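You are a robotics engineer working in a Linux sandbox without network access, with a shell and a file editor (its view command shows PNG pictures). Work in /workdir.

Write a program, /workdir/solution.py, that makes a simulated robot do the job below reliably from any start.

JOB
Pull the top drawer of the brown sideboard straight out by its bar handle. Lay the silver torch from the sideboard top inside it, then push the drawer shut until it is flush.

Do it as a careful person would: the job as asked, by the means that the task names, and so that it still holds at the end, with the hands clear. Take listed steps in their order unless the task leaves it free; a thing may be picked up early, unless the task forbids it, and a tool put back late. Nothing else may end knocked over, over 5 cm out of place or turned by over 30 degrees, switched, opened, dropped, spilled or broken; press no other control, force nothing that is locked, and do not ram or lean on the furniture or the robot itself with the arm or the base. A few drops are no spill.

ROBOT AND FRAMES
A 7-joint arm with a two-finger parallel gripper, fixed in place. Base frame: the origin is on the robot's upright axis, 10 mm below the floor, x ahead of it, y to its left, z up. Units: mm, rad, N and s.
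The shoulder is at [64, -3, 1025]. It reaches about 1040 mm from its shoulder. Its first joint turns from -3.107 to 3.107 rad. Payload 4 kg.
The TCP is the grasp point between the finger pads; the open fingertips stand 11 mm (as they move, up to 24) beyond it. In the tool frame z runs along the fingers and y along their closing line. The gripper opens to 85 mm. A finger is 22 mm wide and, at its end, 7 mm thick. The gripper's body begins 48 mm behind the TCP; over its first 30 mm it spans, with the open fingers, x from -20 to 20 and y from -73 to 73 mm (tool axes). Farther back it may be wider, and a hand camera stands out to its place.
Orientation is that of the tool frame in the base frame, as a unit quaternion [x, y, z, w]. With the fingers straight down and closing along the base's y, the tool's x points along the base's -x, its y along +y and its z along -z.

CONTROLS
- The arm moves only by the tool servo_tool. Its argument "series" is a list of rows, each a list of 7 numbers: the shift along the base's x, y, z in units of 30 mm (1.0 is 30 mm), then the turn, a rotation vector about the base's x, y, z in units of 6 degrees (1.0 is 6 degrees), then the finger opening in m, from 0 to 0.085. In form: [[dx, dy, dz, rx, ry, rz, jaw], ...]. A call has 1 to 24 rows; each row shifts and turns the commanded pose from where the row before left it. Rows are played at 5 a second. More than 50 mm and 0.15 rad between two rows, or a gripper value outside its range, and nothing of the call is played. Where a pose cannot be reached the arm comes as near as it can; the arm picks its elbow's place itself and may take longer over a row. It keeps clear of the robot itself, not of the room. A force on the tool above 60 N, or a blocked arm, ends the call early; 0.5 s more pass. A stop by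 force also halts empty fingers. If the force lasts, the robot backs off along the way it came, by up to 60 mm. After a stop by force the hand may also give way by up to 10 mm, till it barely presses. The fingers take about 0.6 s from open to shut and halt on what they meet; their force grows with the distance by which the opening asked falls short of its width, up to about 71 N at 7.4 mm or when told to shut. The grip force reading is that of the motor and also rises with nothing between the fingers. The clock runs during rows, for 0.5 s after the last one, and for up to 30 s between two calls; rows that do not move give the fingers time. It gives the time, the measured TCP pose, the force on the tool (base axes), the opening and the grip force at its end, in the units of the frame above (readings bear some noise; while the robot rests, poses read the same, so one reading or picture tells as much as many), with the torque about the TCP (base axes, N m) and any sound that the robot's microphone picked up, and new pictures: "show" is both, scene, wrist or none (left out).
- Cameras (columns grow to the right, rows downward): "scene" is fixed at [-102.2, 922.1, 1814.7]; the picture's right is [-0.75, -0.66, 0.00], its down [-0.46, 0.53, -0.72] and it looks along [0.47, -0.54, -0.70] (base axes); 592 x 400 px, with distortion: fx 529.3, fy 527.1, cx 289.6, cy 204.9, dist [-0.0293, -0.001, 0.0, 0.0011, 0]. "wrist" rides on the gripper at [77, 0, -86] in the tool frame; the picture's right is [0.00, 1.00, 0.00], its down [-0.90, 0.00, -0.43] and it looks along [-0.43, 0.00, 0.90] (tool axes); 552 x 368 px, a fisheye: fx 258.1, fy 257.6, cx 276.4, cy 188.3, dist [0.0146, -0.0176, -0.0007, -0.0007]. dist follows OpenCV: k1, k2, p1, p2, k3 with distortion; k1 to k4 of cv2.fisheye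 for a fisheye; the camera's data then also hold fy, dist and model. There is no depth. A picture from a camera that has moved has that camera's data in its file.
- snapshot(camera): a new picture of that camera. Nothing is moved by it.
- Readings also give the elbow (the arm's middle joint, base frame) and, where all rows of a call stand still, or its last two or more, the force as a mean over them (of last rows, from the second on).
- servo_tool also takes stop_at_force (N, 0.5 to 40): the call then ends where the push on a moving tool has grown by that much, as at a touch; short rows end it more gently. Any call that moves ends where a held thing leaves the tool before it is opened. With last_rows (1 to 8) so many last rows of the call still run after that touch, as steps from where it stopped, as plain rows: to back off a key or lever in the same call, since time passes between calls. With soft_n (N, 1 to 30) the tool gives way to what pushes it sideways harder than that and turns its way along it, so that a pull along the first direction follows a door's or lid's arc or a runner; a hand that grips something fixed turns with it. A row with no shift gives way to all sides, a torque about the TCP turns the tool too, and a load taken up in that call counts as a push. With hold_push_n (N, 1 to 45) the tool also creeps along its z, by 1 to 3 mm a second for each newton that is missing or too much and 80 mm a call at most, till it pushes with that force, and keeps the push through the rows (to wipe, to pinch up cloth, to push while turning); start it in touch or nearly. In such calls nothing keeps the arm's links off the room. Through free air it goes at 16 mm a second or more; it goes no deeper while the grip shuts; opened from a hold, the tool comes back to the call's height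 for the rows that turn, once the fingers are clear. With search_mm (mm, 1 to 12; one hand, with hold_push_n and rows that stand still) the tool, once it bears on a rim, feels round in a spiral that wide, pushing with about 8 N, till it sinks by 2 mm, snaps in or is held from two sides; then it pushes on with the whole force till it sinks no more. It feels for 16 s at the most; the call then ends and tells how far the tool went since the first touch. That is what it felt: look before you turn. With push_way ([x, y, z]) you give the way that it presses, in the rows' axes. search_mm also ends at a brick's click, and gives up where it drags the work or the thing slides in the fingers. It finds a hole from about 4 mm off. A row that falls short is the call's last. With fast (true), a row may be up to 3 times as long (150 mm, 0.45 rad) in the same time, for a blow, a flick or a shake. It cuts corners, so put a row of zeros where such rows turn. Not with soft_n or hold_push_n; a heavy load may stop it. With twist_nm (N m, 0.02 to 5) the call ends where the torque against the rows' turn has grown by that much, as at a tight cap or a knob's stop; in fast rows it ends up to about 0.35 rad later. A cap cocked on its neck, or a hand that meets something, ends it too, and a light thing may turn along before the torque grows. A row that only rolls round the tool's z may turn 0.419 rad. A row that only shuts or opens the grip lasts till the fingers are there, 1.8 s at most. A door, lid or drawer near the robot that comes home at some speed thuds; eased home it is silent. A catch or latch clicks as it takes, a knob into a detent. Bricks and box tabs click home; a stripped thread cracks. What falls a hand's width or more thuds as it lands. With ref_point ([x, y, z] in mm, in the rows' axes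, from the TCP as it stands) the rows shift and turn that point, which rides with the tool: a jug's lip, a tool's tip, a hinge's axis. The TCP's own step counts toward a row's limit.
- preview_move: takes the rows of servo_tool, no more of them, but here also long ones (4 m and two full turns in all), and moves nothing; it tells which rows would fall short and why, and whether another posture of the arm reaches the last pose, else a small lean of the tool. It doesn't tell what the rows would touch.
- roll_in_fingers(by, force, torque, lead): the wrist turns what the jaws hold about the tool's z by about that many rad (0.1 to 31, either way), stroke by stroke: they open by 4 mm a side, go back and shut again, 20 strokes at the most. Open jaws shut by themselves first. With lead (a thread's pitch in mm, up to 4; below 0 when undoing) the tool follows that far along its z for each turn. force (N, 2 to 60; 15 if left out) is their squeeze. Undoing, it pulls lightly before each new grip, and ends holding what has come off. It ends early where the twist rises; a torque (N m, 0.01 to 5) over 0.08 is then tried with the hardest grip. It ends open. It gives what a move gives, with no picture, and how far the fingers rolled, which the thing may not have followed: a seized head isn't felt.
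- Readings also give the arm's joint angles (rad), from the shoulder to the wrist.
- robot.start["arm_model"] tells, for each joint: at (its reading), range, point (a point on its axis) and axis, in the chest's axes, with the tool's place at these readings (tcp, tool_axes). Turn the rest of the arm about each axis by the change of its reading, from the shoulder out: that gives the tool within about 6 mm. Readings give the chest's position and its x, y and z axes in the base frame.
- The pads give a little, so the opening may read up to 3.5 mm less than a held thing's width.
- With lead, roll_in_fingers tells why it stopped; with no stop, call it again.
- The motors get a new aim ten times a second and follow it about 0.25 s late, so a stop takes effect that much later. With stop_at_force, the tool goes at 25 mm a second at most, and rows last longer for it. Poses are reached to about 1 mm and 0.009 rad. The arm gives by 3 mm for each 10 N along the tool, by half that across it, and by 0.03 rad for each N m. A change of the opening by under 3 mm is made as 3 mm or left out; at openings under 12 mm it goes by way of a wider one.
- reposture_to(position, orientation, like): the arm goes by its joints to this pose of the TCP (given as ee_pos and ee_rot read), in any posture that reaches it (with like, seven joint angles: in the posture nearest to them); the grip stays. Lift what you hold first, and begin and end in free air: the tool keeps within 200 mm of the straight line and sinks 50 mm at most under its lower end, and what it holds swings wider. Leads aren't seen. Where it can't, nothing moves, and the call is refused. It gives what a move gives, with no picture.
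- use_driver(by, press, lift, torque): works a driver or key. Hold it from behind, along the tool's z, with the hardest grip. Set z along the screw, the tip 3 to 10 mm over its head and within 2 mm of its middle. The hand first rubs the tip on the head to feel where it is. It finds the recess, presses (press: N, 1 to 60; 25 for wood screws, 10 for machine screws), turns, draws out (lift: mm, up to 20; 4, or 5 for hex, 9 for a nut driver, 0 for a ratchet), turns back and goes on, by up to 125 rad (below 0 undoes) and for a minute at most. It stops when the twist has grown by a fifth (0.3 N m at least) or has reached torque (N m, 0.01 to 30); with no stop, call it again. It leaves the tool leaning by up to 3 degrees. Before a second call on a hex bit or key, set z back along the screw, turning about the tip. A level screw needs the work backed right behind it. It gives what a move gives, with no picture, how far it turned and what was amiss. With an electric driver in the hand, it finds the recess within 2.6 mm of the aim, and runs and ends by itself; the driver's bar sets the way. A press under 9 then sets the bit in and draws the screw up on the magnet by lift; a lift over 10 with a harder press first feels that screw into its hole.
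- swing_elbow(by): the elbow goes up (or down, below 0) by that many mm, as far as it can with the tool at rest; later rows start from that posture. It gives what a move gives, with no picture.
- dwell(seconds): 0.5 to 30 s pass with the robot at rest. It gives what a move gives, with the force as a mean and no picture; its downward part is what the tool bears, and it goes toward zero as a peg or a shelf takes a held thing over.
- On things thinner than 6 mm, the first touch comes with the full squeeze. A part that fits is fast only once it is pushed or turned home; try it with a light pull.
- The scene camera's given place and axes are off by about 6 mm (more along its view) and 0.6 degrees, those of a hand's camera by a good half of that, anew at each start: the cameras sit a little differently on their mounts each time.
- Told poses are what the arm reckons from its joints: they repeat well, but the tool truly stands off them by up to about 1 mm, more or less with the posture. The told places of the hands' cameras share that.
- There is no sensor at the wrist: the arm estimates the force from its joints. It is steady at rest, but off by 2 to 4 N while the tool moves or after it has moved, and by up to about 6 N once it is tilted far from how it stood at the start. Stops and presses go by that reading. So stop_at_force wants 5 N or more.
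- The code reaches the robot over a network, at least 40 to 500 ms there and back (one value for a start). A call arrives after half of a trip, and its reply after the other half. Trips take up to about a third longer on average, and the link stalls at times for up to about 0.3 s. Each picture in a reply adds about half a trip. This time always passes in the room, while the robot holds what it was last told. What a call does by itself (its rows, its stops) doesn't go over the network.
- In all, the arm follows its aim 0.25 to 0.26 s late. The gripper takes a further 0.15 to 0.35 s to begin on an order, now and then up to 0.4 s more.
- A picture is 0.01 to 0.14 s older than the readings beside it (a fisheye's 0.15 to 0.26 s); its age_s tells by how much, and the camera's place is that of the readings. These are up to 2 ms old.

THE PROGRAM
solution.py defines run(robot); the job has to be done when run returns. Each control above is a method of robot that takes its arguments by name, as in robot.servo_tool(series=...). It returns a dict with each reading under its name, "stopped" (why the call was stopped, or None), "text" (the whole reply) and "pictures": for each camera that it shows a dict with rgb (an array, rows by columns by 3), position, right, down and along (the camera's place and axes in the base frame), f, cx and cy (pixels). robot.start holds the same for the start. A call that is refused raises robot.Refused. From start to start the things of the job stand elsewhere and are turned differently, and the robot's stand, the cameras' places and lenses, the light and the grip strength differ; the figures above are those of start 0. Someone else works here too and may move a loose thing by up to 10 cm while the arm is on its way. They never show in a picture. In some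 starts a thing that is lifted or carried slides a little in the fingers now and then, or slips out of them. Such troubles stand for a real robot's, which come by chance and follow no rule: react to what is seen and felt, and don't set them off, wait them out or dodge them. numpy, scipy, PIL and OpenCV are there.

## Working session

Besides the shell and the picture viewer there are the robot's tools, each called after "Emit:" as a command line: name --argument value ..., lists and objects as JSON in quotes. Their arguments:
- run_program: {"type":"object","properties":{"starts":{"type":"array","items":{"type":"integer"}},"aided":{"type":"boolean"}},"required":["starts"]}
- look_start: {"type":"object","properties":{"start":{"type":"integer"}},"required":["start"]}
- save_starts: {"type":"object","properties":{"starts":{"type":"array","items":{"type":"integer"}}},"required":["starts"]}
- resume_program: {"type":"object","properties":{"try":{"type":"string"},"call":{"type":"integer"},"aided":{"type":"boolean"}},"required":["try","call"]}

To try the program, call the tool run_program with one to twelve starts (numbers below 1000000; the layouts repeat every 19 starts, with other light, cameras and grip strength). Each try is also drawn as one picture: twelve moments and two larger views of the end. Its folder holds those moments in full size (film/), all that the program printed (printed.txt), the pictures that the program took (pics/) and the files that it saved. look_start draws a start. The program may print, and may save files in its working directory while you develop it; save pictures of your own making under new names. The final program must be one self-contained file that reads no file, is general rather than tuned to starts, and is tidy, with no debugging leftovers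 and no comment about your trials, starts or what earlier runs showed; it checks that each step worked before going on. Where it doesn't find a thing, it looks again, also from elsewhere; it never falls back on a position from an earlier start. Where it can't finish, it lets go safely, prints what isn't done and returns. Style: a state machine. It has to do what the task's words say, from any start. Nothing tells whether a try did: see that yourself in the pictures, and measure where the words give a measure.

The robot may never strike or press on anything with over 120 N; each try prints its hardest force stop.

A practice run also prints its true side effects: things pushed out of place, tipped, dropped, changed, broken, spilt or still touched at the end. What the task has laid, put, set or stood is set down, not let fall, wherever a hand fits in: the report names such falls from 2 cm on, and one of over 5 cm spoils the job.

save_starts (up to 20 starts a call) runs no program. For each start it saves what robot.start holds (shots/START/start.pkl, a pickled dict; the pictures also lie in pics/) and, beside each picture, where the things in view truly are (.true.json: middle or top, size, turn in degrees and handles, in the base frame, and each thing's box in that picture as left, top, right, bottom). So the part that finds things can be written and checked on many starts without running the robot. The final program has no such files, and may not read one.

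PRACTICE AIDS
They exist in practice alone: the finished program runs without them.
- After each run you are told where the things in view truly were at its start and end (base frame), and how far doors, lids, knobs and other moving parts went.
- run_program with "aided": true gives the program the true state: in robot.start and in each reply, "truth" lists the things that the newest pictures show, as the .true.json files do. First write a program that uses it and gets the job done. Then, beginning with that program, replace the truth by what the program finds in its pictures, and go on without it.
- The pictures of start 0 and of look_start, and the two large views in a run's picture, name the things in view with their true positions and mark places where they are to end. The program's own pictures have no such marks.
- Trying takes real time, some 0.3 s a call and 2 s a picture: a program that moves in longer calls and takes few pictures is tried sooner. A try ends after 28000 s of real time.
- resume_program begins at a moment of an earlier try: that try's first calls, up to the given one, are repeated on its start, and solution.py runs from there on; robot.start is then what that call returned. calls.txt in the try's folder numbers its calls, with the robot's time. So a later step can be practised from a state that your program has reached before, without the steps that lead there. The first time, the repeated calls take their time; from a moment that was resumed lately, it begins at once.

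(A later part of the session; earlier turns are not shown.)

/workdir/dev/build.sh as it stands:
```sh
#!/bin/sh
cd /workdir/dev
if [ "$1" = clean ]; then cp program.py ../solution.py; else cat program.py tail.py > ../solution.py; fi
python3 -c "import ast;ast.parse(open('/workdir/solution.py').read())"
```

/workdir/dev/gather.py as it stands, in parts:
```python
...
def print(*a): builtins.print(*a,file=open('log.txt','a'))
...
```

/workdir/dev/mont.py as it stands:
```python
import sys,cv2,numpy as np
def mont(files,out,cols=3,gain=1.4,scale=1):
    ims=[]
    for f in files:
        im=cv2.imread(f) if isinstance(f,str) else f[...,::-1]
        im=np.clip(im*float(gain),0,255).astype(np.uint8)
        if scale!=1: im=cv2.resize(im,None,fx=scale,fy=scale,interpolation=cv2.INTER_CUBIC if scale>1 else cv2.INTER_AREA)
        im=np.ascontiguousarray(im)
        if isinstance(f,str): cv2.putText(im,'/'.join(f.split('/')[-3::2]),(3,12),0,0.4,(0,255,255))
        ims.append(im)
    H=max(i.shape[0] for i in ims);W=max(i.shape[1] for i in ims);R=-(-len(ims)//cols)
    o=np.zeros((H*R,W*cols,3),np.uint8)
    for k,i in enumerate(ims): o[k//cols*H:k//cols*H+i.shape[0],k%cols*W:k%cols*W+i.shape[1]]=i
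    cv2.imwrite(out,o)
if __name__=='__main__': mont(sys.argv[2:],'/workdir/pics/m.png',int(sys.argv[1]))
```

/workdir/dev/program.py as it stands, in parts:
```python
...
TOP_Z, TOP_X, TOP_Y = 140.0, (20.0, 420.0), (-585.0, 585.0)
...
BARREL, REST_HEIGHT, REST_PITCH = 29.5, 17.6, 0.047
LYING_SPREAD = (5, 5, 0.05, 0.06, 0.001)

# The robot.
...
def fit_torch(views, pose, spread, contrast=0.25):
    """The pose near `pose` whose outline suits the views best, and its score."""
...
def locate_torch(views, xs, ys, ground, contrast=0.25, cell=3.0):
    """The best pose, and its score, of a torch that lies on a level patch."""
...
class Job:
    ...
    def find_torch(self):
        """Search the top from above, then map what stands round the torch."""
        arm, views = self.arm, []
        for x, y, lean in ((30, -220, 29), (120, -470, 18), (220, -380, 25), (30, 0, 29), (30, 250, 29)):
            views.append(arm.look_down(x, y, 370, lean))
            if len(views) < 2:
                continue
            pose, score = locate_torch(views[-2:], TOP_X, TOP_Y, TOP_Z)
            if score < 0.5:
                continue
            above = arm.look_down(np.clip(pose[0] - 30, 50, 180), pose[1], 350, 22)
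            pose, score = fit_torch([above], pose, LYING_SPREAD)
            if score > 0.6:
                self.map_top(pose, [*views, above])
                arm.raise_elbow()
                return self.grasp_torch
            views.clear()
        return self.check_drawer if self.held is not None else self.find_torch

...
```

Emit:
run_program --starts '[7,12,10,3,1,18,14,5]'

```text
start 7: the program ran to its end; ended at 130 s after 74 calls; force stops 0; side effects: none; picture: runs/012_start7/film.png
truly, at the start (base frame, mm): top sideboard drawer middle [641.0, 601.0, 638.0], slid to 0.0 (shut 0.0, open 308.0); torch middle [574.0, 132.0, 830.0], turned 94.0 degrees
truly, at the end (base frame, mm): top sideboard drawer middle [641.0, 601.0, 638.0], slid to 0.0 (shut 0.0, open 308.0); tumbler middle [625.0, 479.0, 853.0], turned -84.0 degrees; water bottle middle [660.0, 623.0, 914.0], turned -84.0 degrees; lid middle [660.0, 623.0, 1017.0], turned -84.0 degrees
truly, parts that move: top sideboard drawer slides from 0 (shut) to 308 (open) mm: 0 at the start, 0 to 293.9 on the way, 0 at the end; middle sideboard drawer slides from 0 (shut) to 308 (open) mm: 0 at the start, 0 to 0 on the way, 0 at the end; right sideboard door turns from 0 (shut) to 108 (open) degrees: 0 at the start, 0 to 0 on the way, 0 at the end; left sideboard door turns from 0 (shut) to 108 (open) degrees: 0 at the start, 0 to 0 on the way, 0 at the end
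Done: the torch lies in the top drawer, which is shut.
fi_d me_b pu_d lo_i fi_t gr_t ca_t la_t ch_d pu_d

start 12: the program ran to its end; ended at 140 s after 73 calls; force stops 0; side effects: none; picture: runs/012_start12/film.png
truly, at the start (base frame, mm): top sideboard drawer middle [795.0, 458.0, 622.0], slid to 0.0 (shut 0.0, open 308.0); torch middle [667.0, 128.0, 813.0], turned -82.0 degrees
truly, at the end (base frame, mm): top sideboard drawer middle [795.0, 458.0, 622.0], slid to 0.0 (shut 0.0, open 308.0); tumbler middle [762.0, 339.0, 837.0], turned -92.0 degrees; water bottle middle [817.0, 477.0, 897.0], turned -92.0 degrees; lid middle [817.0, 477.0, 1001.0], turned -92.0 degrees
truly, parts that move: top sideboard drawer slides from 0 (shut) to 308 (open) mm: 0 at the start, 0 to 294.3 on the way, 0 at the end; middle sideboard drawer slides from 0 (shut) to 308 (open) mm: 0 at the start, 0 to 0 on the way, 0 at the end; right sideboard door turns from 0 (shut) to 108 (open) degrees: 0 at the start, 0 to 0 on the way, 0 at the end; left sideboard door turns from 0 (shut) to 108 (open) degrees: 0 at the start, 0 to 0 on the way, 0 at the end
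Done: the torch lies in the top drawer, which is shut.
fi_d me_b pu_d lo_i fi_t gr_t ca_t la_t ch_d pu_d

start 10: the program ran to its end; ended at 142 s after 74 calls; force stops 0; side effects: none; picture: runs/012_start10/film.png
truly, at the start (base frame, mm): top sideboard drawer middle [817.0, 360.0, 639.0], slid to 0.0 (shut 0.0, open 308.0); torch middle [803.0, -177.0, 830.0], turned 85.0 degrees; pen middle [697.0, -153.0, 813.0], turned -67.0 degrees; usb stick middle [701.0, -33.0, 812.0], turned -27.0 degrees; paper cup middle [800.0, 36.0, 864.0], turned -97.0 degrees
truly, at the end (base frame, mm): top sideboard drawer middle [816.0, 360.0, 639.0], slid to 0.2 (shut 0.0, open 308.0); tumbler middle [775.0, 245.0, 854.0], turned -97.0 degrees; water bottle middle [841.0, 378.0, 914.0], turned -97.0 degrees; lid middle [841.0, 378.0, 1018.0], turned -97.0 degrees
truly, parts that move: top sideboard drawer slides from 0 (shut) to 308 (open) mm: 0 at the start, 0 to 295.5 on the way, 0.2 at the end; middle sideboard drawer slides from 0 (shut) to 308 (open) mm: 0 at the start, 0 to 0 on the way, 0 at the end; left sideboard door turns from 0 (shut) to 108 (open) degrees: 0 at the start, 0 to 0 on the way, 0 at the end
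Done: the torch lies in the top drawer, which is shut.
fi_d me_b pu_d lo_i fi_t gr_t ca_t la_t ch_d pu_d

start 3: the program ran to its end; ended at 170 s after 74 calls; force stops 0; side effects: none; picture: runs/012_start3/film.png
truly, at the start (base frame, mm): top sideboard drawer middle [749.0, 499.0, 639.0], slid to 0.0 (shut 0.0, open 308.0); torch middle [792.0, -11.0, 831.0], turned 102.0 degrees
truly, at the end (base frame, mm): top sideboard drawer middle [749.0, 499.0, 639.0], slid to 0.0 (shut 0.0, open 308.0); tumbler middle [723.0, 379.0, 854.0], turned -89.0 degrees; water bottle middle [770.0, 519.0, 915.0], turned -89.0 degrees; usb stick middle [685.0, 195.0, 817.0], turned -19.0 degrees; lid middle [770.0, 519.0, 1018.0], turned -89.0 degrees
truly, parts that move: top sideboard drawer slides from 0 (shut) to 308 (open) mm: 0 at the start, 0 to 294 on the way, 0 at the end; middle sideboard drawer slides from 0 (shut) to 308 (open) mm: 0 at the start, 0 to 0 on the way, 0 at the end; left sideboard door turns from 0 (shut) to 108 (open) degrees: 0 at the start, 0 to 0 on the way, 0 at the end
Done: the torch lies in the top drawer, which is shut.
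fi_d me_b pu_d lo_i fi_t gr_t ca_t la_t ch_d pu_d

start 1: the program ran to its end; ended at 134 s after 73 calls; force stops 0; side effects: none; picture: runs/012_start1/film.png
truly, at the start (base frame, mm): top sideboard drawer middle [725.0, 574.0, 623.0], slid to 0.0 (shut 0.0, open 308.0); torch middle [861.0, 156.0, 814.0], turned -94.0 degrees
truly, at the end (base frame, mm): top sideboard drawer middle [725.0, 574.0, 623.0], slid to 0.0 (shut 0.0, open 308.0); tumbler middle [711.0, 451.0, 838.0], turned -84.0 degrees; water bottle middle [745.0, 596.0, 898.0], turned -84.0 degrees; lid middle [745.0, 596.0, 1002.0], turned -84.0 degrees
truly, parts that move: top sideboard drawer slides from 0 (shut) to 308 (open) mm: 0 at the start, 0 to 294.6 on the way, 0 at the end; middle sideboard drawer slides from 0 (shut) to 308 (open) mm: 0 at the start, 0 to 0 on the way, 0 at the end; left sideboard door turns from 0 (shut) to 108 (open) degrees: 0 at the start, 0 to 0 on the way, 0 at the end
Done: the torch lies in the top drawer, which is shut.
fi_d me_b pu_d lo_i fi_t gr_t ca_t la_t ch_d pu_d

start 18: the program ran to its end; ended at 144 s after 75 calls; force stops 0; side effects: none; picture: runs/012_start18/film.png
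truly, at the start (base frame, mm): top sideboard drawer middle [708.0, 469.0, 632.0], slid to 0.0 (shut 0.0, open 308.0); torch middle [721.0, 79.0, 823.0], turned -5.0 degrees
truly, at the end (base frame, mm): top sideboard drawer middle [708.0, 469.0, 632.0], slid to 0.0 (shut 0.0, open 308.0); tumbler middle [679.0, 349.0, 847.0], turned -90.0 degrees; water bottle middle [730.0, 489.0, 907.0], turned -90.0 degrees; usb stick middle [591.0, 109.0, 805.0], turned -20.0 degrees; lid middle [730.0, 489.0, 1011.0], turned -90.0 degrees; paper cup middle [682.0, 189.0, 857.0], turned -90.0 degrees
truly, parts that move: top sideboard drawer slides from 0 (shut) to 308 (open) mm: 0 at the start, 0 to 291.6 on the way, 0 at the end; middle sideboard drawer slides from 0 (shut) to 308 (open) mm: 0 at the start, 0 to 0 on the way, 0 at the end; right sideboard door turns from 0 (shut) to 108 (open) degrees: 0 at the start, 0 to 0 on the way, 0 at the end; left sideboard door turns from 0 (shut) to 108 (open) degrees: 0 at the start, 0 to 0 on the way, 0 at the end
Done: the torch lies in the top drawer, which is shut.
fi_d me_b pu_d lo_i fi_t gr_t ca_t la_t ch_d pu_d

start 14: the program ran to its end; ended at 139 s after 75 calls; force stops 0; side effects: none; picture: runs/012_start14/film.png
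truly, at the start (base frame, mm): top sideboard drawer middle [690.0, 567.0, 626.0], slid to 0.0 (shut 0.0, open 308.0); torch middle [805.0, 50.0, 817.0], turned -80.0 degrees
truly, at the end (base frame, mm): top sideboard drawer middle [690.0, 567.0, 626.0], slid to -0.0 (shut 0.0, open 308.0); tumbler middle [675.0, 444.0, 841.0], turned -84.0 degrees; water bottle middle [709.0, 589.0, 902.0], turned -84.0 degrees; lid middle [709.0, 589.0, 1005.0], turned -84.0 degrees
truly, parts that move: top sideboard drawer slides from 0 (shut) to 308 (open) mm: 0 at the start, 0 to 290.6 on the way, -0 at the end; middle sideboard drawer slides from 0 (shut) to 308 (open) mm: 0 at the start, 0 to 0 on the way, 0 at the end; left sideboard door turns from 0 (shut) to 108 (open) degrees: 0 at the start, 0 to 0 on the way, 0 at the end
Done: the torch lies in the top drawer, which is shut.
fi_d me_b pu_d lo_i fi_t gr_t ca_t la_t ch_d pu_d

start 5: the program ran to its end; ended at 166 s after 86 calls; force stops 0; side effects: none; picture: runs/012_start5/film.png
truly, at the start (base frame, mm): top sideboard drawer middle [771.0, 472.0, 621.0], slid to 0.0 (shut 0.0, open 308.0); torch middle [848.0, 1.0, 813.0], turned 83.0 degrees; tumbler middle [748.0, 351.0, 836.0], turned -88.0 degrees; usb stick middle [717.0, 143.0, 795.0], turned -18.0 degrees; lid middle [792.0, 493.0, 1000.0], turned -88.0 degrees; paper cup middle [804.0, 227.0, 847.0], turned -88.0 degrees; water bottle middle [792.0, 493.0, 897.0], turned -88.0 degrees; pen middle [732.0, 23.0, 795.0], turned -58.0 degrees
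truly, at the end (base frame, mm): top sideboard drawer middle [771.0, 472.0, 621.0], slid to 0.1 (shut 0.0, open 308.0); tumbler middle [748.0, 351.0, 836.0], turned -88.0 degrees; water bottle middle [792.0, 493.0, 897.0], turned -88.0 degrees; lid middle [792.0, 493.0, 1000.0], turned -88.0 degrees; usb stick middle [717.0, 143.0, 795.0], turned -18.0 degrees
truly, parts that move: top sideboard drawer slides from 0 (shut) to 308 (open) mm: 0 at the start, 0 to 294 on the way, 0.1 at the end; middle sideboard drawer slides from 0 (shut) to 308 (open) mm: 0 at the start, 0 to 0 on the way, 0 at the end; right sideboard door turns from 0 (shut) to 108 (open) degrees: 0 at the start, 0 to 0 on the way, 0 at the end; left sideboard door turns from 0 (shut) to 108 (open) degrees: 0 at the start, 0 to 0 on the way, 0 at the end
Done: the torch lies in the top drawer, which is shut.
fi_d me_b pu_d lo_i fi_t gr_t ba_o fi_t gr_t ca_t la_t ch_d pu_d
```

```bash
cd /workdir/dev && cat > summ.py <<'EOF'
import sys,re,glob,numpy as np
for d in sorted(sum([glob.glob(f'/workdir/runs/{a}*') for a in sys.argv[1:]],[])):
    try: L=open(d+'/log.txt').read().split('\n')
    except FileNotFoundError: continue
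    J=[];st='';out=[];lay=None;last=None
    for l in L:
        if l.startswith('STATE'): st=l.split()[1]
        m=re.search(r' j \[([^\]]*)\]',l)
        if m and st!='find_drawer': J.append(list(map(float,m.group(1).split())))
        p=re.search(r'\} \[([^\]]*)\] F \[([^\]]*)\] gap ([\d.]+)',l)
        if p: last=np.array(list(map(float,p.group(1).split())));gap=float(p.group(3))
        nums=lambda s:np.array(list(map(float,re.findall(r'-?\d+\.?\d*',s.split('>',1)[1]))))
        if 'plan_grasp' in l: out.append('G'+','.join(str(int(x)) for x in nums(l)))
        if 'plan_lift' in l: z0=last;out.append('L'+','.join(str(int(round(x))) for x in (nums(l)-last)[:2]))
        if 'plan_laying' in l: lay=nums(l)[:3];out.append('P')
        if 'left the tool' in l: out.append(f'SLIP[{st} {last.round()} up {last[2]-z0[2]:.0f}]')
        if st=='lay_torch' and 'stop_at_force' in l: out.append(f'dz{last[2]-lay[2]:.0f}/g{gap}')
        if 'locate_torch' in l: out.append(('s' if st=='find_torch' else 'c')+l.split()[2])
        if 'heard' in l and 'click' not in l: out.append(st+l[l.index('heard'):])
        if 'stopped' in l and 'as was asked' not in l and 'left the tool' not in l: out.append(st+':'+l[l.index('stopped'):][:70])
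        if 'drawer_opening' in l: out.append('o'+l.split()[2][:5])
    J=np.array(J)
    print(d.split('/')[-1],'j2',J[:,1].min(),'j3',abs(J[:,2]).max(),'j7',abs(J[:,6]).max(),*out)
EOF
python3 summ.py 012; grep -h -B3 swing /workdir/runs/012_start7/log.txt /workdir/runs/012_start5/log.txt | cut -c1-200
```

```text
  30 55.6s servo 2 {} [  10.9 -482.3  381.9] F [ 2. -2.  2.] gap 85.1 0.1 j [ 0.1  0.3 -0.2  1.5  0.1  1.1 -0.2]  
  31 56.4s servo 1 {'show': 'wrist'} [  11.2 -482.2  381.6] F [2. 0. 2.] gap 85.1 0.1 j [ 0.1  0.3 -0.2  1.5  0.1  1.1 -0.2]  
    > fit_torch (array([  55.91, -481.73,  157.6 ,    1.55,    0.05]), 0.99) 0.0s
  32 57.5s swing 0 {} [  11.2 -482.2  381.6] F [2. 0. 2.] gap 85.1 0.1 j [ 0.1  0.3 -0.2  1.5  0.1  1.1 -0.2]  
--
  30 60.8s servo 2 {} [ 141.1 -497.2  382.1] F [-0. -1. -0.] gap 84.8 0.1 j [-0.1  0.7  0.   0.9 -0.   1.1  0.1]  
  31 61.7s servo 1 {'show': 'wrist'} [ 140.5 -497.8  381.3] F [-1. -1.  0.] gap 84.8 0.1 j [-0.1  0.7  0.   1.  -0.1  1.1  0.1]  
    > fit_torch (array([ 225.2 , -497.55,  157.6 ,    1.4 ,    0.05]), 1.0) 0.0s
  32 63.2s swing 0 {} [ 140.6 -497.8  381.2] F [-1. -1.  0.] gap 84.8 0.0 j [-0.1  0.7  0.   1.  -0.1  1.1  0.1]  
--
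  43 83.6s servo 2 {} [ 135.  -441.2  380.9] F [0. 1. 1.] gap 84.8 0.0 j [ 0.   0.7  0.   1.   0.   1.1 -0. ]  
  44 84.6s servo 1 {'show': 'wrist'} [ 134.7 -440.7  381.7] F [ 1.  1. -0.] gap 84.8 0.0 j [ 0.   0.7  0.   1.   0.   1.1 -0. ]  
    > fit_torch (array([ 202.66, -441.36,  157.6 ,    1.46,    0.05]), 0.99) 0.0s
  45 86.0s swing 0 {} [ 134.7 -440.7  381.6] F [ 1.  2. -0.] gap 84.8 0.0 j [ 0.   0.7  0.   1.   0.   1.1 -0. ]  Traceback (most recent call last):
  File "/workdir/dev/summ.py", line 14, in <module>
    if 'plan_lift' in l: z0=last;out.append('L'+','.join(str(int(round(x))) for x in (nums(l)-last)[:2]))
                                                                                      ~~~~~~~^~~~~
ValueError: operands could not be broadcast together with shapes (4,) (3,) 
```

```bash
cd /workdir/dev && sed -i 's/(nums(l)-last)\[:2\]/(nums(l)[:3]-last)[:2]/' summ.py && python3 summ.py 012
```

```text
012_start1 j2 0.5 j3 0.5 j7 2.0 o294.3 s0.92 G1,20,-6,0,0 L-40,0 P dz1/g28.5 c0.9 o293.4 o0.815
012_start10 j2 0.4 j3 0.7 j7 2.1 o293.8 s0.83 G-1,-12,24,0,0 L-20,40 P dz2/g29.2 c0.93 o293.7 o-0.54
012_start12 j2 0.4 j3 0.6 j7 2.0 o292.6 s0.97 G1,0,0,0,0 L20,20 P dz1/g29.7 c0.92 o293.3 o0.105
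012_start14 j2 0.4 j3 0.4 j7 2.1 o290.2 s0.7 G1,12,0,0,0 L-20,0 P dz1/g29.2 c0.88 o289.7 push_drawer:stopped in row 23: the arm was blocked (hand on something outside); th o-0.29
012_start18 j2 0.3 j3 0.4 j7 2.2 o290.6 s0.94 G1,4,0,0,0 L0,0 P dz1/g29.5 c0.94 o289.8 o-1.08
012_start3 j2 0.4 j3 0.5 j7 2.1 o293.7 s0.91 G1,-12,0,0,0 L-20,20 P dz1/g29.2 c0.92 o293.7 o0.653
012_start5 j2 0.4 j3 0.5 j7 2.2 o293.5 s0.99 G1,-16,6,0,0 s0.99 G1,-12,-6,0,0 L-40,0 P dz4/g28.8 c0.91 o293.9 o0.970
012_start7 j2 0.3 j3 0.5 j7 2.0 o292.3 s0.96 G1,0,0,0,0 L20,0 P dz0/g29.7 c0.91 o292.6 o-0.69
```

```bash
cd /workdir && grep -A16 'STATE push_drawer' runs/012_start14/log.txt | cut -c1-260; grep -A12 'STATE pull_drawer' runs/012_start14/log.txt | cut -c1-200;  grep -A12 'STATE find_torch' runs/012_start14/log.txt | cut -c1-200; cd dev; python3 ov.py 3 /workdir/runs/012_start14:find_torch /workdir/runs/012_start10:find_torch
```

```text
STATE push_drawer
  64 117.2s servo 1 {} [-328.5    0.3   22.8] F [ 0. -1.  0.] gap 40.3 0.1 j [ 1.9  1.3  0.   1.5  1.2  1.1 -1.2]  
  65 119.5s servo 5 {'stop_at_force': 10} [-291.1    0.1    0.4] F [-1.  1.  0.] gap 40.3 0.1 j [ 1.8  1.4  0.1  1.5  1.3  1.  -1.3]  
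  66 120.9s servo 1 {'soft_n': 4} [-291.    -0.     0.9] F [ 0. -1.  1.] gap 11.5 36.5 j [ 1.8  1.4  0.1  1.5  1.3  1.  -1.2]  
  67 126.5s servo 23 {'soft_n': 8} [-59.1  -0.9   0.4] F [-1. -1.  1.] gap 11.5 36.7 j [ 1.5  1.4  0.3  1.5  1.7  0.7 -1.3] stopped in row 23: the arm was blocked (hand on something outside); the commanded pose is now the measured one 
  68 127.7s servo 3 {'soft_n': 8} [-46.5  -0.8   0.5] F [-32. -10.  11.] gap 11.5 36.7 j [ 1.5  1.4  0.3  1.4  1.7  0.7 -1.3]  
  69 128.7s servo 2 {'soft_n': 8} [-28.6  -1.    0.3] F [-34.  -6.   6.] gap 11.5 36.9 j [ 1.4  1.4  0.3  1.4  1.6  0.8 -1.3]  
  70 132.2s servo 23 {'stop_at_force': 18} [ 1.1 -1.   0.1] F [-2. -0.  2.] gap 11.5 36.6 j [ 1.4  1.5  0.3  1.3  1.6  0.7 -1.2] stopped in row 15: the force on the tool changed by as much as was asked; the commanded pose now lies on the r ['heard: click']
  71 133.5s servo 1 {} [ 1.9 -1.  -1. ] F [ 1.  0. -0.] gap 40.0 0.1 j [ 1.4  1.5  0.3  1.3  1.6  0.7 -1.2]  
  72 134.5s servo 2 {} [-52.4  -2.8  25.9] F [-1.  2. -1.] gap 40.0 0.1 j [ 1.5  1.4  0.3  1.5  1.6  0.8 -1.3]  
  73 135.3s servo 1 {} [-61.1  -1.   33.5] F [ 1.  1. -2.] gap 40.0 0.0 j [ 1.5  1.3  0.2  1.4  1.5  0.8 -1.1]  
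  74 136.1s servo 1 {'show': 'wrist'} [-60.9  -0.4  34.6] F [ 1.  1. -2.] gap 40.0 0.0 j [ 1.5  1.3  0.2  1.4  1.5  0.8 -1.1]  
    > drawer_opening -0.2954318537073261 0.0s
  75 138.5s servo 5 {} [-200.1    0.   149.9] F [ 0.  1. -0.] gap 40.0 0.0 j [ 1.7  1.   0.1  1.7  1.3  1.  -1. ]  
STATE pull_drawer
  12 23.7s servo 2 {} [-39.3  -0.3  22.1] F [ 0.  1. -1.] gap 40.3 0.1 j [ 1.5  1.4  0.4  1.4  1.4  0.6 -1.1]  
  13 26.0s servo 5 {'stop_at_force': 10} [-1.3  0.5  1.4] F [ 1.  0. -1.] gap 40.3 0.1 j [ 1.4  1.4  0.4  1.3  1.4  0.6 -1.1]  
  14 27.5s servo 1 {'soft_n': 4} [-1.3  0.4  1.6] F [ 2. -1. -1.] gap 11.2 36.6 j [ 1.4  1.4  0.4  1.3  1.5  0.6 -1.1]  
  15 29.3s servo 6 {'soft_n': 8} [-9.2  0.3  1.9] F [37.  6. -2.] gap 11.9 36.8 j [ 1.4  1.4  0.4  1.3  1.4  0.7 -1.1]  
  16 34.7s servo 24 {'soft_n': 8} [-292.7    0.8    1.8] F [35.  3. -3.] gap 11.5 37.0 j [ 1.9  1.4  0.1  1.5  1.2  1.  -1.2]  
  17 36.7s servo 1 {} [-292.8    0.8    1.8] F [ 2.  0. -2.] gap 40.0 0.1 j [ 1.9  1.4  0.1  1.5  1.2  1.  -1.2]  
  18 38.2s servo 2 {} [-371.9    7.2   27.8] F [ 0.  1. -0.] gap 40.0 0.0 j [ 1.9  1.3 -0.1  1.5  1.2  1.2 -1.2]  
  19 39.0s servo 1 {} [-352.1   -0.5   34.7] F [-1.  4. -1.] gap 40.0 0.1 j [ 1.8  1.3 -0.1  1.5  1.3  1.2 -1.2]  
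  20 39.7s servo 1 {'show': 'wrist'} [-352.1   -0.2   34.8] F [-1.  4. -1.] gap 40.0 0.0 j [ 1.8  1.3 -0.1  1.5  1.3  1.2 -1.2]  
    > drawer_opening 290.2048238857976 0.0s
  21 41.6s servo 6 {} [-350.4    0.4  255.5] F [-0.  2. -0.] gap 40.0 0.1 j [ 1.6  0.7 -0.2  1.6  1.   1.2 -0.7]  
STATE look_inside
STATE find_torch
  26 50.5s servo 7 {} [   5.  -219.8  397. ] F [-1.  1.  0.] gap 85.3 0.0 j [ 0.7  0.4 -0.1  1.5  0.4  0.9 -0.8]  
  27 51.2s servo 1 {'show': 'wrist'} [   5.  -219.8  397.4] F [-1.  1.  1.] gap 85.3 0.1 j [ 0.7  0.4 -0.1  1.5  0.4  0.9 -0.8]  
  28 53.3s servo 7 {} [  73.1 -470.5  404.7] F [0. 1. 2.] gap 85.3 0.0 j [ 0.1  0.5 -0.2  1.3  0.1  1.1 -0.1]  
  29 54.0s servo 1 {'show': 'wrist'} [  72.9 -470.1  404.6] F [1. 1. 2.] gap 85.3 0.1 j [ 0.1  0.5 -0.2  1.3  0.1  1.1 -0.1]  
    > fit_torch (array([ 226.06, -503.16,  157.6 ,    4.76,    0.05]), 0.7) 0.1s
    > fit_torch (array([ 232.11, -551.34,  157.6 ,    1.61,    0.05]), 0.54) 0.1s
    > fit_torch (array([ 222.67, -469.1 ,  157.6 ,    4.87,    0.05]), 0.54) 0.1s
    > locate_torch 0.7 0.6s
  30 56.4s servo 2 {} [ 140.9 -502.6  382.3] F [ 2.  2. -0.] gap 85.3 0.1 j [ 0.   0.6 -0.1  1.1  0.1  1.  -0. ]  
  31 57.9s servo 1 {'show': 'wrist'} [ 140.5 -502.7  381.2] F [ 1.  1. -0.] gap 85.3 0.1 j [ 0.   0.6 -0.1  1.1  0.1  1.  -0. ]  
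    > fit_torch (array([ 226.33, -502.93,  157.59,    4.79,    0.05]), 0.92) 0.0s
  32 59.1s swing 0 {} [ 140.5 -502.7  381.4] F [ 1.  1. -0.] gap 85.3 0.0 j [ 0.   0.6 -0.1  1.1  0.1  1.  -0. ]  Traceback (most recent call last):
  File "/workdir/dev/ov.py", line 15, in <module>
    d,tags=spec.split(':');R=rec(d)
                             ~~~^^^
  File "/workdir/dev/ov.py", line 4, in rec
    def rec(d): return pickle.load(open(f'/workdir/runs/{d}/rec.pkl','rb'))
                                   ~~~~^^^^^^^^^^^^^^^^^^^^^^^^^^^^^^^^^^^
FileNotFoundError: [Errno 2] No such file or directory: '/workdir/runs//workdir/runs/012_start14/rec.pkl'
```

View /workdir/pics/m.png

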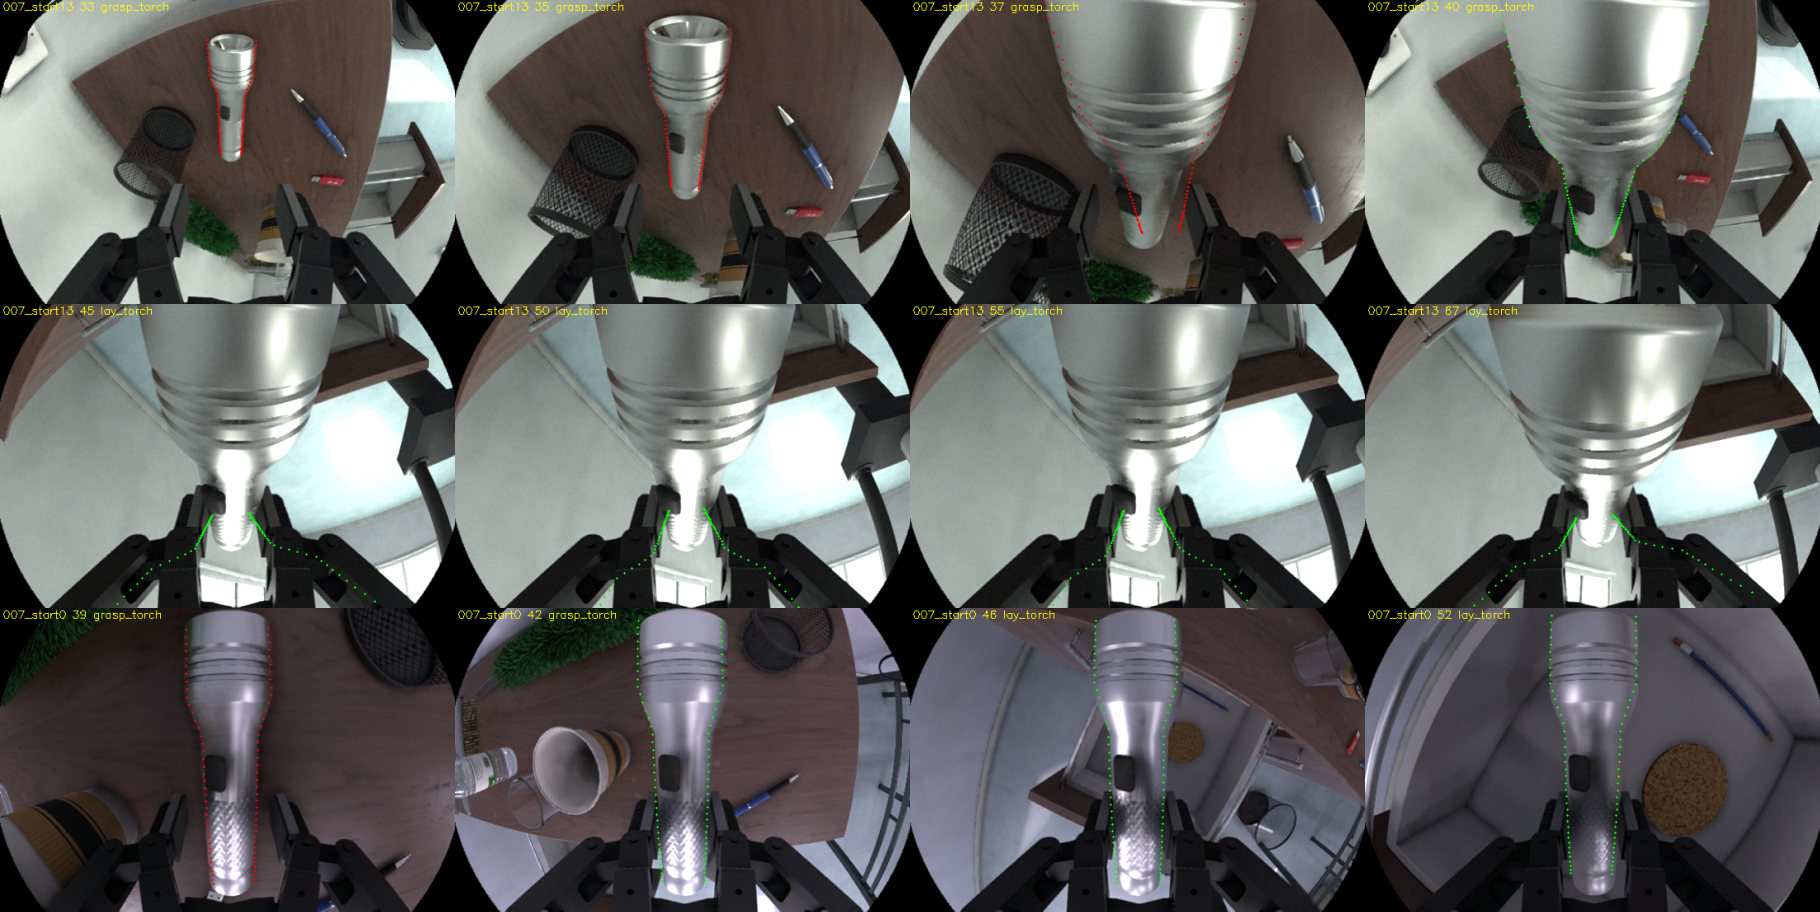

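```bash
cd /workdir/dev; cat ov.py; python3 ov.py 3 012_start14:find_torch 012_start10:find_torch
```

```text
import sys,pickle,cv2,numpy as np,program as p
from mont import mont
from scipy.spatial.transform import Rotation as Rot
def rec(d): return pickle.load(open(f'/workdir/runs/{d}/rec.pkl','rb'))
def T(r): return p.Frame(r['ee_pos'],Rot.from_quat(r['ee_rot']).as_matrix())
def F(r): return p.Frame(r['origin'],r['axes'])
def view(r,tool=False): return p.View(r['pictures']['wrist'],r['mount'],T(r) if tool else F(r))
def draw(im,w,pose,col):
    a=p.heading(*pose[3:]);side=np.cross(a,pose[:3]-w.eye);d=np.linalg.norm(side);side/=d;s=np.linspace(-60,107,40)[:,None];r=p.torch_radius(s);r=r*np.sqrt(1+(r/d)**2)
    for sg in(-1,1):
        for q in w.project(pose[:3]+s*a+sg*r*side): cv2.circle(im,tuple(int(round(x)) for x in q),1,col,-1)
if __name__=='__main__':
    ims=[]
    for spec in sys.argv[2:]:
        d,tags=spec.split(':');R=rec(d)
        for i,r in enumerate(R):
            if r['tag'] in tags.split(',') or r['state'] in tags.split(','):
                im=r['pictures']['wrist']['rgb'].copy();n=R[min(i+1,len(R)-1)]
                if r['finger_gap']<35 and n['held'] is not None: draw(im,view(r,True),n['held'],(0,180,0))
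                elif r['state'] in('grasp_torch',) : draw(im,view(r),n['torch'],(180,0,0))
                cv2.putText(im,d+' '+r['tag']+' '+r['state'],(3,12),0,0.45,(255,255,0));ims.append(im)
    mont(ims,'/workdir/pics/m.png',int(sys.argv[1]),scale=min(1,3.3/int(sys.argv[1])))
```

View /workdir/pics/m.png

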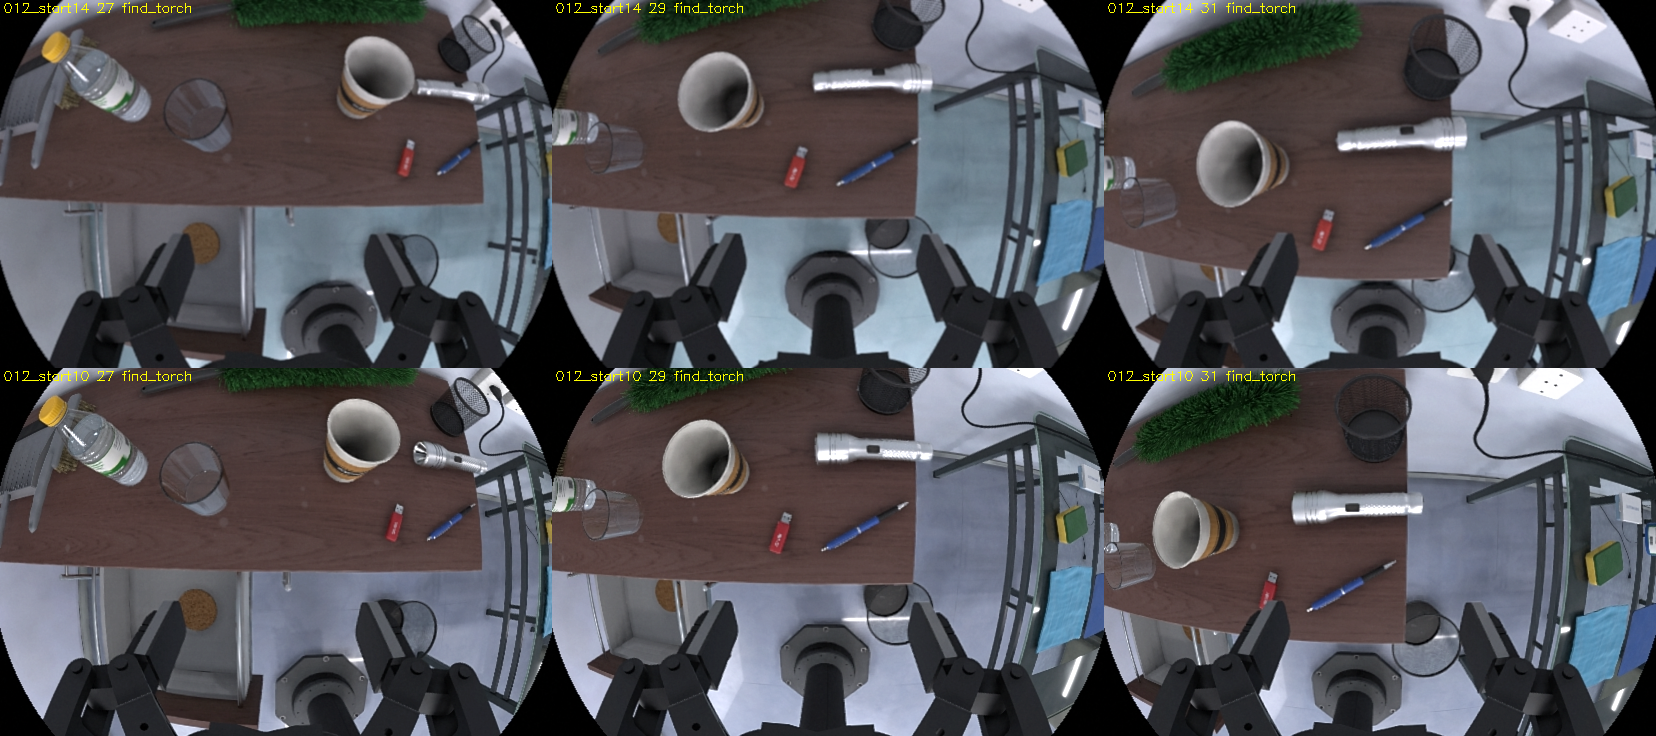

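```bash
cd /workdir/dev && python3 - <<'EOF'
s=open('program.py').read()
def rep(a,b):
    global s
    assert s.count(a)==1,(s.count(a),a)
    s=s.replace(a,b)
rep('''            pose, score = fit_torch([above], pose, LYING_SPREAD)
            if score > 0.6:''','''            pose, score = locate_torch([above], pose[0] + NEARBY, pose[1] + NEARBY, TOP_Z)
            if score > 0.55:''')
rep('''LYING_SPREAD = (5, 5, 0.05, 0.06, 0.001)
''','''LYING_SPREAD, NEARBY = (5, 5, 0.05, 0.06, 0.001), np.array([-70.0, 70.0])
''')
open('program.py','w').write(s)
EOF
./build.sh; sed -i 's/self.take_bar(60 if self.visits\[self.p[a-z]*_drawer\] == 1 else 46)/self.take_bar(46)/' ../solution.py; grep -n "take_bar(" ../solution.py
```

```text
617:    def take_bar(self, lean):
644:        shut_x = self.take_bar(46)
819:        shut_x = self.take_bar(46)
```

Emit:
run_program --starts '[14,1007,1008,1009,1010,1011]'

```text
start 14: the program ran to its end; ended at 138 s after 75 calls; force stops 0; side effects: none; picture: runs/013_start14/film.png
truly, at the start (base frame, mm): top sideboard drawer middle [690.0, 567.0, 626.0], slid to 0.0 (shut 0.0, open 308.0); torch middle [805.0, 50.0, 817.0], turned -80.0 degrees
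truly, at the end (base frame, mm): top sideboard drawer middle [690.0, 567.0, 626.0], slid to 0.0 (shut 0.0, open 308.0); tumbler middle [675.0, 444.0, 841.0], turned -84.0 degrees; water bottle middle [709.0, 589.0, 902.0], turned -84.0 degrees; lid middle [709.0, 589.0, 1005.0], turned -84.0 degrees
truly, parts that move: top sideboard drawer slides from 0 (shut) to 308 (open) mm: 0 at the start, 0 to 294.7 on the way, 0 at the end; middle sideboard drawer slides from 0 (shut) to 308 (open) mm: 0 at the start, 0 to 0 on the way, 0 at the end; left sideboard door turns from 0 (shut) to 108 (open) degrees: 0 at the start, 0 to 0 on the way, 0 at the end
Done: the torch lies in the top drawer, which is shut.
fi_d me_b pu_d lo_i fi_t gr_t ca_t la_t ch_d pu_d

start 1007: the program ran to its end; ended at 215 s after 105 calls; force stops 0; side effects: none; picture: runs/013_start1007/film.png
truly, at the start (base frame, mm): top sideboard drawer middle [790.0, 440.0, 640.0], slid to 0.0 (shut 0.0, open 308.0); torch middle [841.0, 97.0, 832.0], turned -7.0 degrees; tumbler middle [758.0, 321.0, 856.0], turned -92.0 degrees; usb stick middle [712.0, 131.0, 814.0], turned -22.0 degrees; lid middle [813.0, 460.0, 1020.0], turned -92.0 degrees; paper cup middle [805.0, 208.0, 866.0], turned -92.0 degrees; water bottle middle [813.0, 460.0, 916.0], turned -92.0 degrees; pen middle [718.0, 11.0, 815.0], turned -62.0 degrees
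truly, at the end (base frame, mm): top sideboard drawer middle [790.0, 440.0, 640.0], slid to 0.0 (shut 0.0, open 308.0); tumbler middle [758.0, 321.0, 856.0], turned -92.0 degrees; water bottle middle [813.0, 460.0, 916.0], turned -92.0 degrees; usb stick middle [712.0, 131.0, 814.0], turned -22.0 degrees; lid middle [813.0, 460.0, 1020.0], turned -92.0 degrees
truly, parts that move: top sideboard drawer slides from 0 (shut) to 308 (open) mm: 0 at the start, 0 to 292 on the way, 0 at the end; middle sideboard drawer slides from 0 (shut) to 308 (open) mm: 0 at the start, 0 to 0 on the way, 0 at the end; light switch rocker turns from -7 (shut) to 7 (open) degrees: 7 at the start, 7 to 7 on the way, 7 at the end; right sideboard door turns from 0 (shut) to 108 (open) degrees: 0 at the start, 0 to 0 on the way, 0 at the end; left sideboard door turns from 0 (shut) to 108 (open) degrees: 0 at the start, 0 to 0 on the way, 0 at the end
Done: the torch lies in the top drawer, which is shut.
fi_d me_b pu_d lo_i fi_t gr_t ba_o fi_t gr_t ca_t ba_o fi_t gr_t ca_t la_t ch_d pu_d

start 1008: the program ran to its end; ended at 154 s after 72 calls; force stops 0; side effects: none; picture: runs/013_start1008/film.png
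truly, at the start (base frame, mm): top sideboard drawer middle [725.0, 573.0, 623.0], slid to 0.0 (shut 0.0, open 308.0); torch middle [861.0, 156.0, 814.0], turned -94.0 degrees
truly, at the end (base frame, mm): top sideboard drawer middle [725.0, 573.0, 623.0], slid to 0.0 (shut 0.0, open 308.0); tumbler middle [711.0, 451.0, 838.0], turned -84.0 degrees; water bottle middle [745.0, 596.0, 898.0], turned -84.0 degrees; lid middle [745.0, 596.0, 1002.0], turned -84.0 degrees
truly, parts that move: top sideboard drawer slides from 0 (shut) to 308 (open) mm: 0 at the start, 0 to 296.5 on the way, 0 at the end; middle sideboard drawer slides from 0 (shut) to 308 (open) mm: 0 at the start, 0 to 0 on the way, 0 at the end; left sideboard door turns from 0 (shut) to 108 (open) degrees: 0 at the start, 0 to 0 on the way, 0 at the end
Done: the torch lies in the top drawer, which is shut.
fi_d me_b pu_d lo_i fi_t gr_t ca_t la_t ch_d pu_d

start 1009: the program ran to its end; ended at 136 s after 73 calls; force stops 0; side effects: none; picture: runs/013_start1009/film.png
truly, at the start (base frame, mm): top sideboard drawer middle [784.0, 393.0, 623.0], slid to 0.0 (shut 0.0, open 308.0); torch middle [803.0, 35.0, 815.0], turned -12.0 degrees; pen middle [673.0, -40.0, 797.0], turned -67.0 degrees; usb stick middle [678.0, 81.0, 797.0], turned -27.0 degrees
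truly, at the end (base frame, mm): top sideboard drawer middle [784.0, 393.0, 623.0], slid to -0.0 (shut 0.0, open 308.0); tumbler middle [742.0, 277.0, 838.0], turned -97.0 degrees; water bottle middle [808.0, 410.0, 899.0], turned -97.0 degrees; usb stick middle [678.0, 81.0, 797.0], turned -27.0 degrees; lid middle [808.0, 410.0, 1002.0], turned -97.0 degrees
truly, parts that move: top sideboard drawer slides from 0 (shut) to 308 (open) mm: 0 at the start, 0 to 293.5 on the way, -0 at the end; middle sideboard drawer slides from 0 (shut) to 308 (open) mm: 0 at the start, 0 to 0 on the way, 0 at the end; right sideboard door turns from 0 (shut) to 108 (open) degrees: 0 at the start, 0 to 0 on the way, 0 at the end; left sideboard door turns from 0 (shut) to 108 (open) degrees: 0 at the start, 0 to 0 on the way, 0 at the end
Done: the torch lies in the top drawer, which is shut.
fi_d me_b pu_d lo_i fi_t gr_t ca_t la_t ch_d pu_d

start 1010: the program ran to its end; ended at 138 s after 74 calls; force stops 0; side effects: none; picture: runs/013_start1010/film.png
truly, at the start (base frame, mm): top sideboard drawer middle [749.0, 499.0, 639.0], slid to 0.0 (shut 0.0, open 308.0); torch middle [792.0, -11.0, 831.0], turned 102.0 degrees; tumbler middle [723.0, 379.0, 854.0], turned -89.0 degrees; usb stick middle [685.0, 195.0, 817.0], turned -19.0 degrees; lid middle [770.0, 519.0, 1018.0], turned -89.0 degrees; paper cup middle [774.0, 276.0, 865.0], turned -89.0 degrees; water bottle middle [770.0, 519.0, 915.0], turned -89.0 degrees; pen middle [697.0, 75.0, 813.0], turned -59.0 degrees
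truly, at the end (base frame, mm): top sideboard drawer middle [749.0, 499.0, 639.0], slid to 0.0 (shut 0.0, open 308.0); tumbler middle [723.0, 379.0, 854.0], turned -89.0 degrees; water bottle middle [770.0, 519.0, 915.0], turned -89.0 degrees; usb stick middle [685.0, 195.0, 817.0], turned -19.0 degrees; lid middle [770.0, 519.0, 1018.0], turned -89.0 degrees
truly, parts that move: top sideboard drawer slides from 0 (shut) to 308 (open) mm: 0 at the start, 0 to 292.4 on the way, 0 at the end; middle sideboard drawer slides from 0 (shut) to 308 (open) mm: 0 at the start, 0 to 0 on the way, 0 at the end; left sideboard door turns from 0 (shut) to 108 (open) degrees: 0 at the start, 0 to 0 on the way, 0 at the end
Done: the torch lies in the top drawer, which is shut.
fi_d me_b pu_d lo_i fi_t gr_t ca_t la_t ch_d pu_d

start 1011: the program ran to its end; ended at 166 s after 86 calls; force stops 0; side effects: none; picture: runs/013_start1011/film.png
truly, at the start (base frame, mm): top sideboard drawer middle [801.0, 427.0, 632.0], slid to 0.0 (shut 0.0, open 308.0); torch middle [772.0, -7.0, 824.0], turned -81.0 degrees
truly, at the end (base frame, mm): top sideboard drawer middle [801.0, 427.0, 632.0], slid to 0.0 (shut 0.0, open 308.0); tumbler middle [763.0, 309.0, 847.0], turned -94.0 degrees; water bottle middle [824.0, 445.0, 908.0], turned -94.0 degrees; usb stick middle [657.0, 77.0, 806.0], turned -24.0 degrees; lid middle [824.0, 445.0, 1011.0], turned -94.0 degrees; paper cup middle [753.0, 149.0, 858.0], turned -94.0 degrees
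truly, parts that move: top sideboard drawer slides from 0 (shut) to 308 (open) mm: 0 at the start, 0 to 291.1 on the way, 0 at the end; middle sideboard drawer slides from 0 (shut) to 308 (open) mm: 0 at the start, 0 to 0 on the way, 0 at the end; right sideboard door turns from 0 (shut) to 108 (open) degrees: 0 at the start, 0 to 0 on the way, 0 at the end; left sideboard door turns from 0 (shut) to 108 (open) degrees: 0 at the start, 0 to 0 on the way, 0 at the end
Done: the torch lies in the top drawer, which is shut.
fi_d me_b pu_d lo_i fi_t gr_t ba_o fi_t gr_t ca_t la_t ch_d pu_d
```

```bash
cd /workdir/dev && python3 summ.py 013; grep -A12 'STATE pull_drawer' ../runs/013_start14/log.txt | cut -c1-200;grep -A12 'STATE push_drawer' ../runs/013_start14/log.txt | cut -c1-200
```

```text
013_start1007 j2 0.4 j3 0.7 j7 2.0 o290.6 s0.95 s0.99 G1,8,12,0,0 s0.96 s0.99 G1,4,6,0,0 L-20,40 SLIP[grasp_torch [ 154. -357.  299.] up 129] s0.95 s0.99 G1,0,6,0,0 L-20,0 P dz14/g29.6 dz6/g29.6 c0.99 o290.7 push_drawer:stopped in row 23: the arm was blocked (hand on something outside); th o-0.22
013_start1008 j2 0.5 j3 0.5 j7 2.0 o295.2 s0.94 s0.96 G1,20,-6,0,0 L-40,0 P dz2/g28.9 c0.94 o294.5 o-0.82
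013_start1009 j2 0.3 j3 0.6 j7 2.2 o292.4 s0.92 s0.98 G1,8,6,0,0 L-20,0 P dz1/g29.2 c0.93 o292.1 o-0.09
013_start1010 j2 0.4 j3 0.4 j7 2.1 o291.0 s0.92 s0.99 G1,-12,0,0,0 L-20,20 P dz1/g29.2 c0.95 o291.2 o-1.61
013_start1011 j2 0.4 j3 0.7 j7 2.0 o289.6 s0.91 s0.99 G1,8,0,0,0 s0.92 s1.0 G1,-4,12,-12,0 L-20,40 P dz2/g29.7 c0.97 o289.1 push_drawer:stopped in row 23: the arm was blocked (hand on something outside); th o-0.55
013_start14 j2 0.4 j3 0.4 j7 2.1 o294.1 s0.71 s0.92 G1,12,0,0,0 L-20,0 P dz1/g28.8 c0.87 o294.0 push_drawer:stopped in row 23: the arm was blocked (hand on something outside); th o-0.03
STATE pull_drawer
  12 23.4s servo 3 {} [-32.4  -0.   31.3] F [-0.  0. -1.] gap 29.9 0.1 j [ 1.3  1.2  0.2  1.4  1.3  0.6 -0.7]  
  13 25.8s servo 5 {'stop_at_force': 10} [-1.2 -0.2  1.5] F [ 1.  0. -0.] gap 29.9 0.0 j [ 1.3  1.3  0.2  1.3  1.3  0.5 -0.7]  
  14 27.0s servo 1 {'soft_n': 4} [-0.7 -0.4  1.9] F [1. 1. 1.] gap 11.5 36.6 j [ 1.3  1.3  0.2  1.3  1.3  0.5 -0.7]  
  15 28.8s servo 6 {'soft_n': 8} [-8.9 -0.4  2.2] F [36.  9. -2.] gap 11.5 36.7 j [ 1.3  1.3  0.2  1.3  1.2  0.6 -0.7]  
  16 34.1s servo 24 {'soft_n': 8} [-287.5    0.     2.2] F [ 37. -12.   7.] gap 11.5 37.0 j [ 1.8  1.3  0.1  1.5  1.1  0.9 -1. ]  
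  17 34.9s servo 1 {'soft_n': 8} [-296.     0.1    2.1] F [35. -9.  6.] gap 11.5 36.9 j [ 1.8  1.3  0.1  1.5  1.1  0.9 -1. ]  
  18 36.1s servo 1 {} [-313.8    6.3   -1.5] F [15. -3. -0.] gap 41.0 4.2 j [ 1.8  1.3  0.1  1.5  1.1  0.9 -1. ]  
  19 37.3s servo 3 {} [-370.7   15.1   38.9] F [ 2.  1. -1.] gap 40.0 0.0 j [ 1.8  1.2  0.   1.5  1.   1.  -1. ]  
  20 38.7s servo 2 {} [-355.7    0.6   36.3] F [1. 2. 2.] gap 40.0 0.1 j [ 1.9  1.3 -0.   1.5  1.2  1.1 -1.2]  
  21 39.4s servo 1 {'show': 'wrist'} [-355.9    0.1   35.6] F [1. 2. 2.] gap 40.0 0.1 j [ 1.9  1.3 -0.   1.5  1.2  1.1 -1.2]  
    > drawer_opening 294.137773202598 0.0s
  22 41.3s servo 6 {} [-354.    -0.5  255.8] F [0. 2. 0.] gap 40.0 0.0 j [ 1.7  0.7 -0.2  1.6  1.   1.2 -0.7]  
STATE push_drawer
  64 116.9s servo 3 {} [-326.8    0.1   30.7] F [-1.  0. -1.] gap 29.9 0.1 j [ 1.7  1.2 -0.1  1.6  1.3  0.9 -1.1]  
  65 119.2s servo 5 {'stop_at_force': 10} [-294.7   -0.3    1.5] F [-1.  1.  1.] gap 29.5 0.1 j [ 1.7  1.2 -0.   1.6  1.3  0.9 -1.2]  
  66 120.4s servo 1 {'soft_n': 4} [-295.2   -0.1    1.3] F [-1. -0.  1.] gap 11.5 37.1 j [ 1.7  1.2 -0.   1.6  1.3  0.9 -1.2]  
  67 126.1s servo 23 {'soft_n': 8} [-60.5  -0.7   0.9] F [-0. -1.  2.] gap 11.5 36.9 j [ 1.3  1.3  0.1  1.4  1.5  0.6 -1. ] stopped in row 23: the arm was blocked (hand on something outside); the comm
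  68 127.3s servo 3 {'soft_n': 8} [-47.4  -0.5   1. ] F [-32. -14.  12.] gap 11.5 36.8 j [ 1.3  1.3  0.1  1.4  1.5  0.6 -0.9]  
  69 128.2s servo 2 {'soft_n': 8} [-29.9  -0.5   0.5] F [-34.  -5.   5.] gap 11.9 37.2 j [ 1.3  1.3  0.1  1.3  1.4  0.7 -0.8]  
  70 131.7s servo 23 {'stop_at_force': 18} [ 0.4 -0.7  0.4] F [-2. -2.  2.] gap 11.5 36.6 j [ 1.2  1.3  0.1  1.3  1.4  0.6 -0.8] stopped in row 15: the force on the tool changed by as much as was aske
  71 133.3s servo 1 {} [ 0.4 -0.7  0.4] F [-0.  0.  0.] gap 40.0 0.0 j [ 1.2  1.3  0.1  1.3  1.4  0.6 -0.8]  
  72 134.6s servo 2 {} [-43.9  -0.   40. ] F [-1.  2.  0.] gap 40.0 0.0 j [ 1.3  1.2  0.1  1.4  1.4  0.7 -0.8]  
  73 135.6s servo 2 {} [-59.9   1.   35.3] F [ 1.  1. -2.] gap 40.0 0.0 j [ 1.4  1.3  0.2  1.4  1.5  0.8 -1.1]  
  74 136.3s servo 1 {'show': 'wrist'} [-60.4   0.8  34.5] F [ 1.  1. -2.] gap 40.0 0.0 j [ 1.4  1.3  0.2  1.4  1.5  0.8 -1.1]  
    > drawer_opening -0.03045420667444584 0.0s
```

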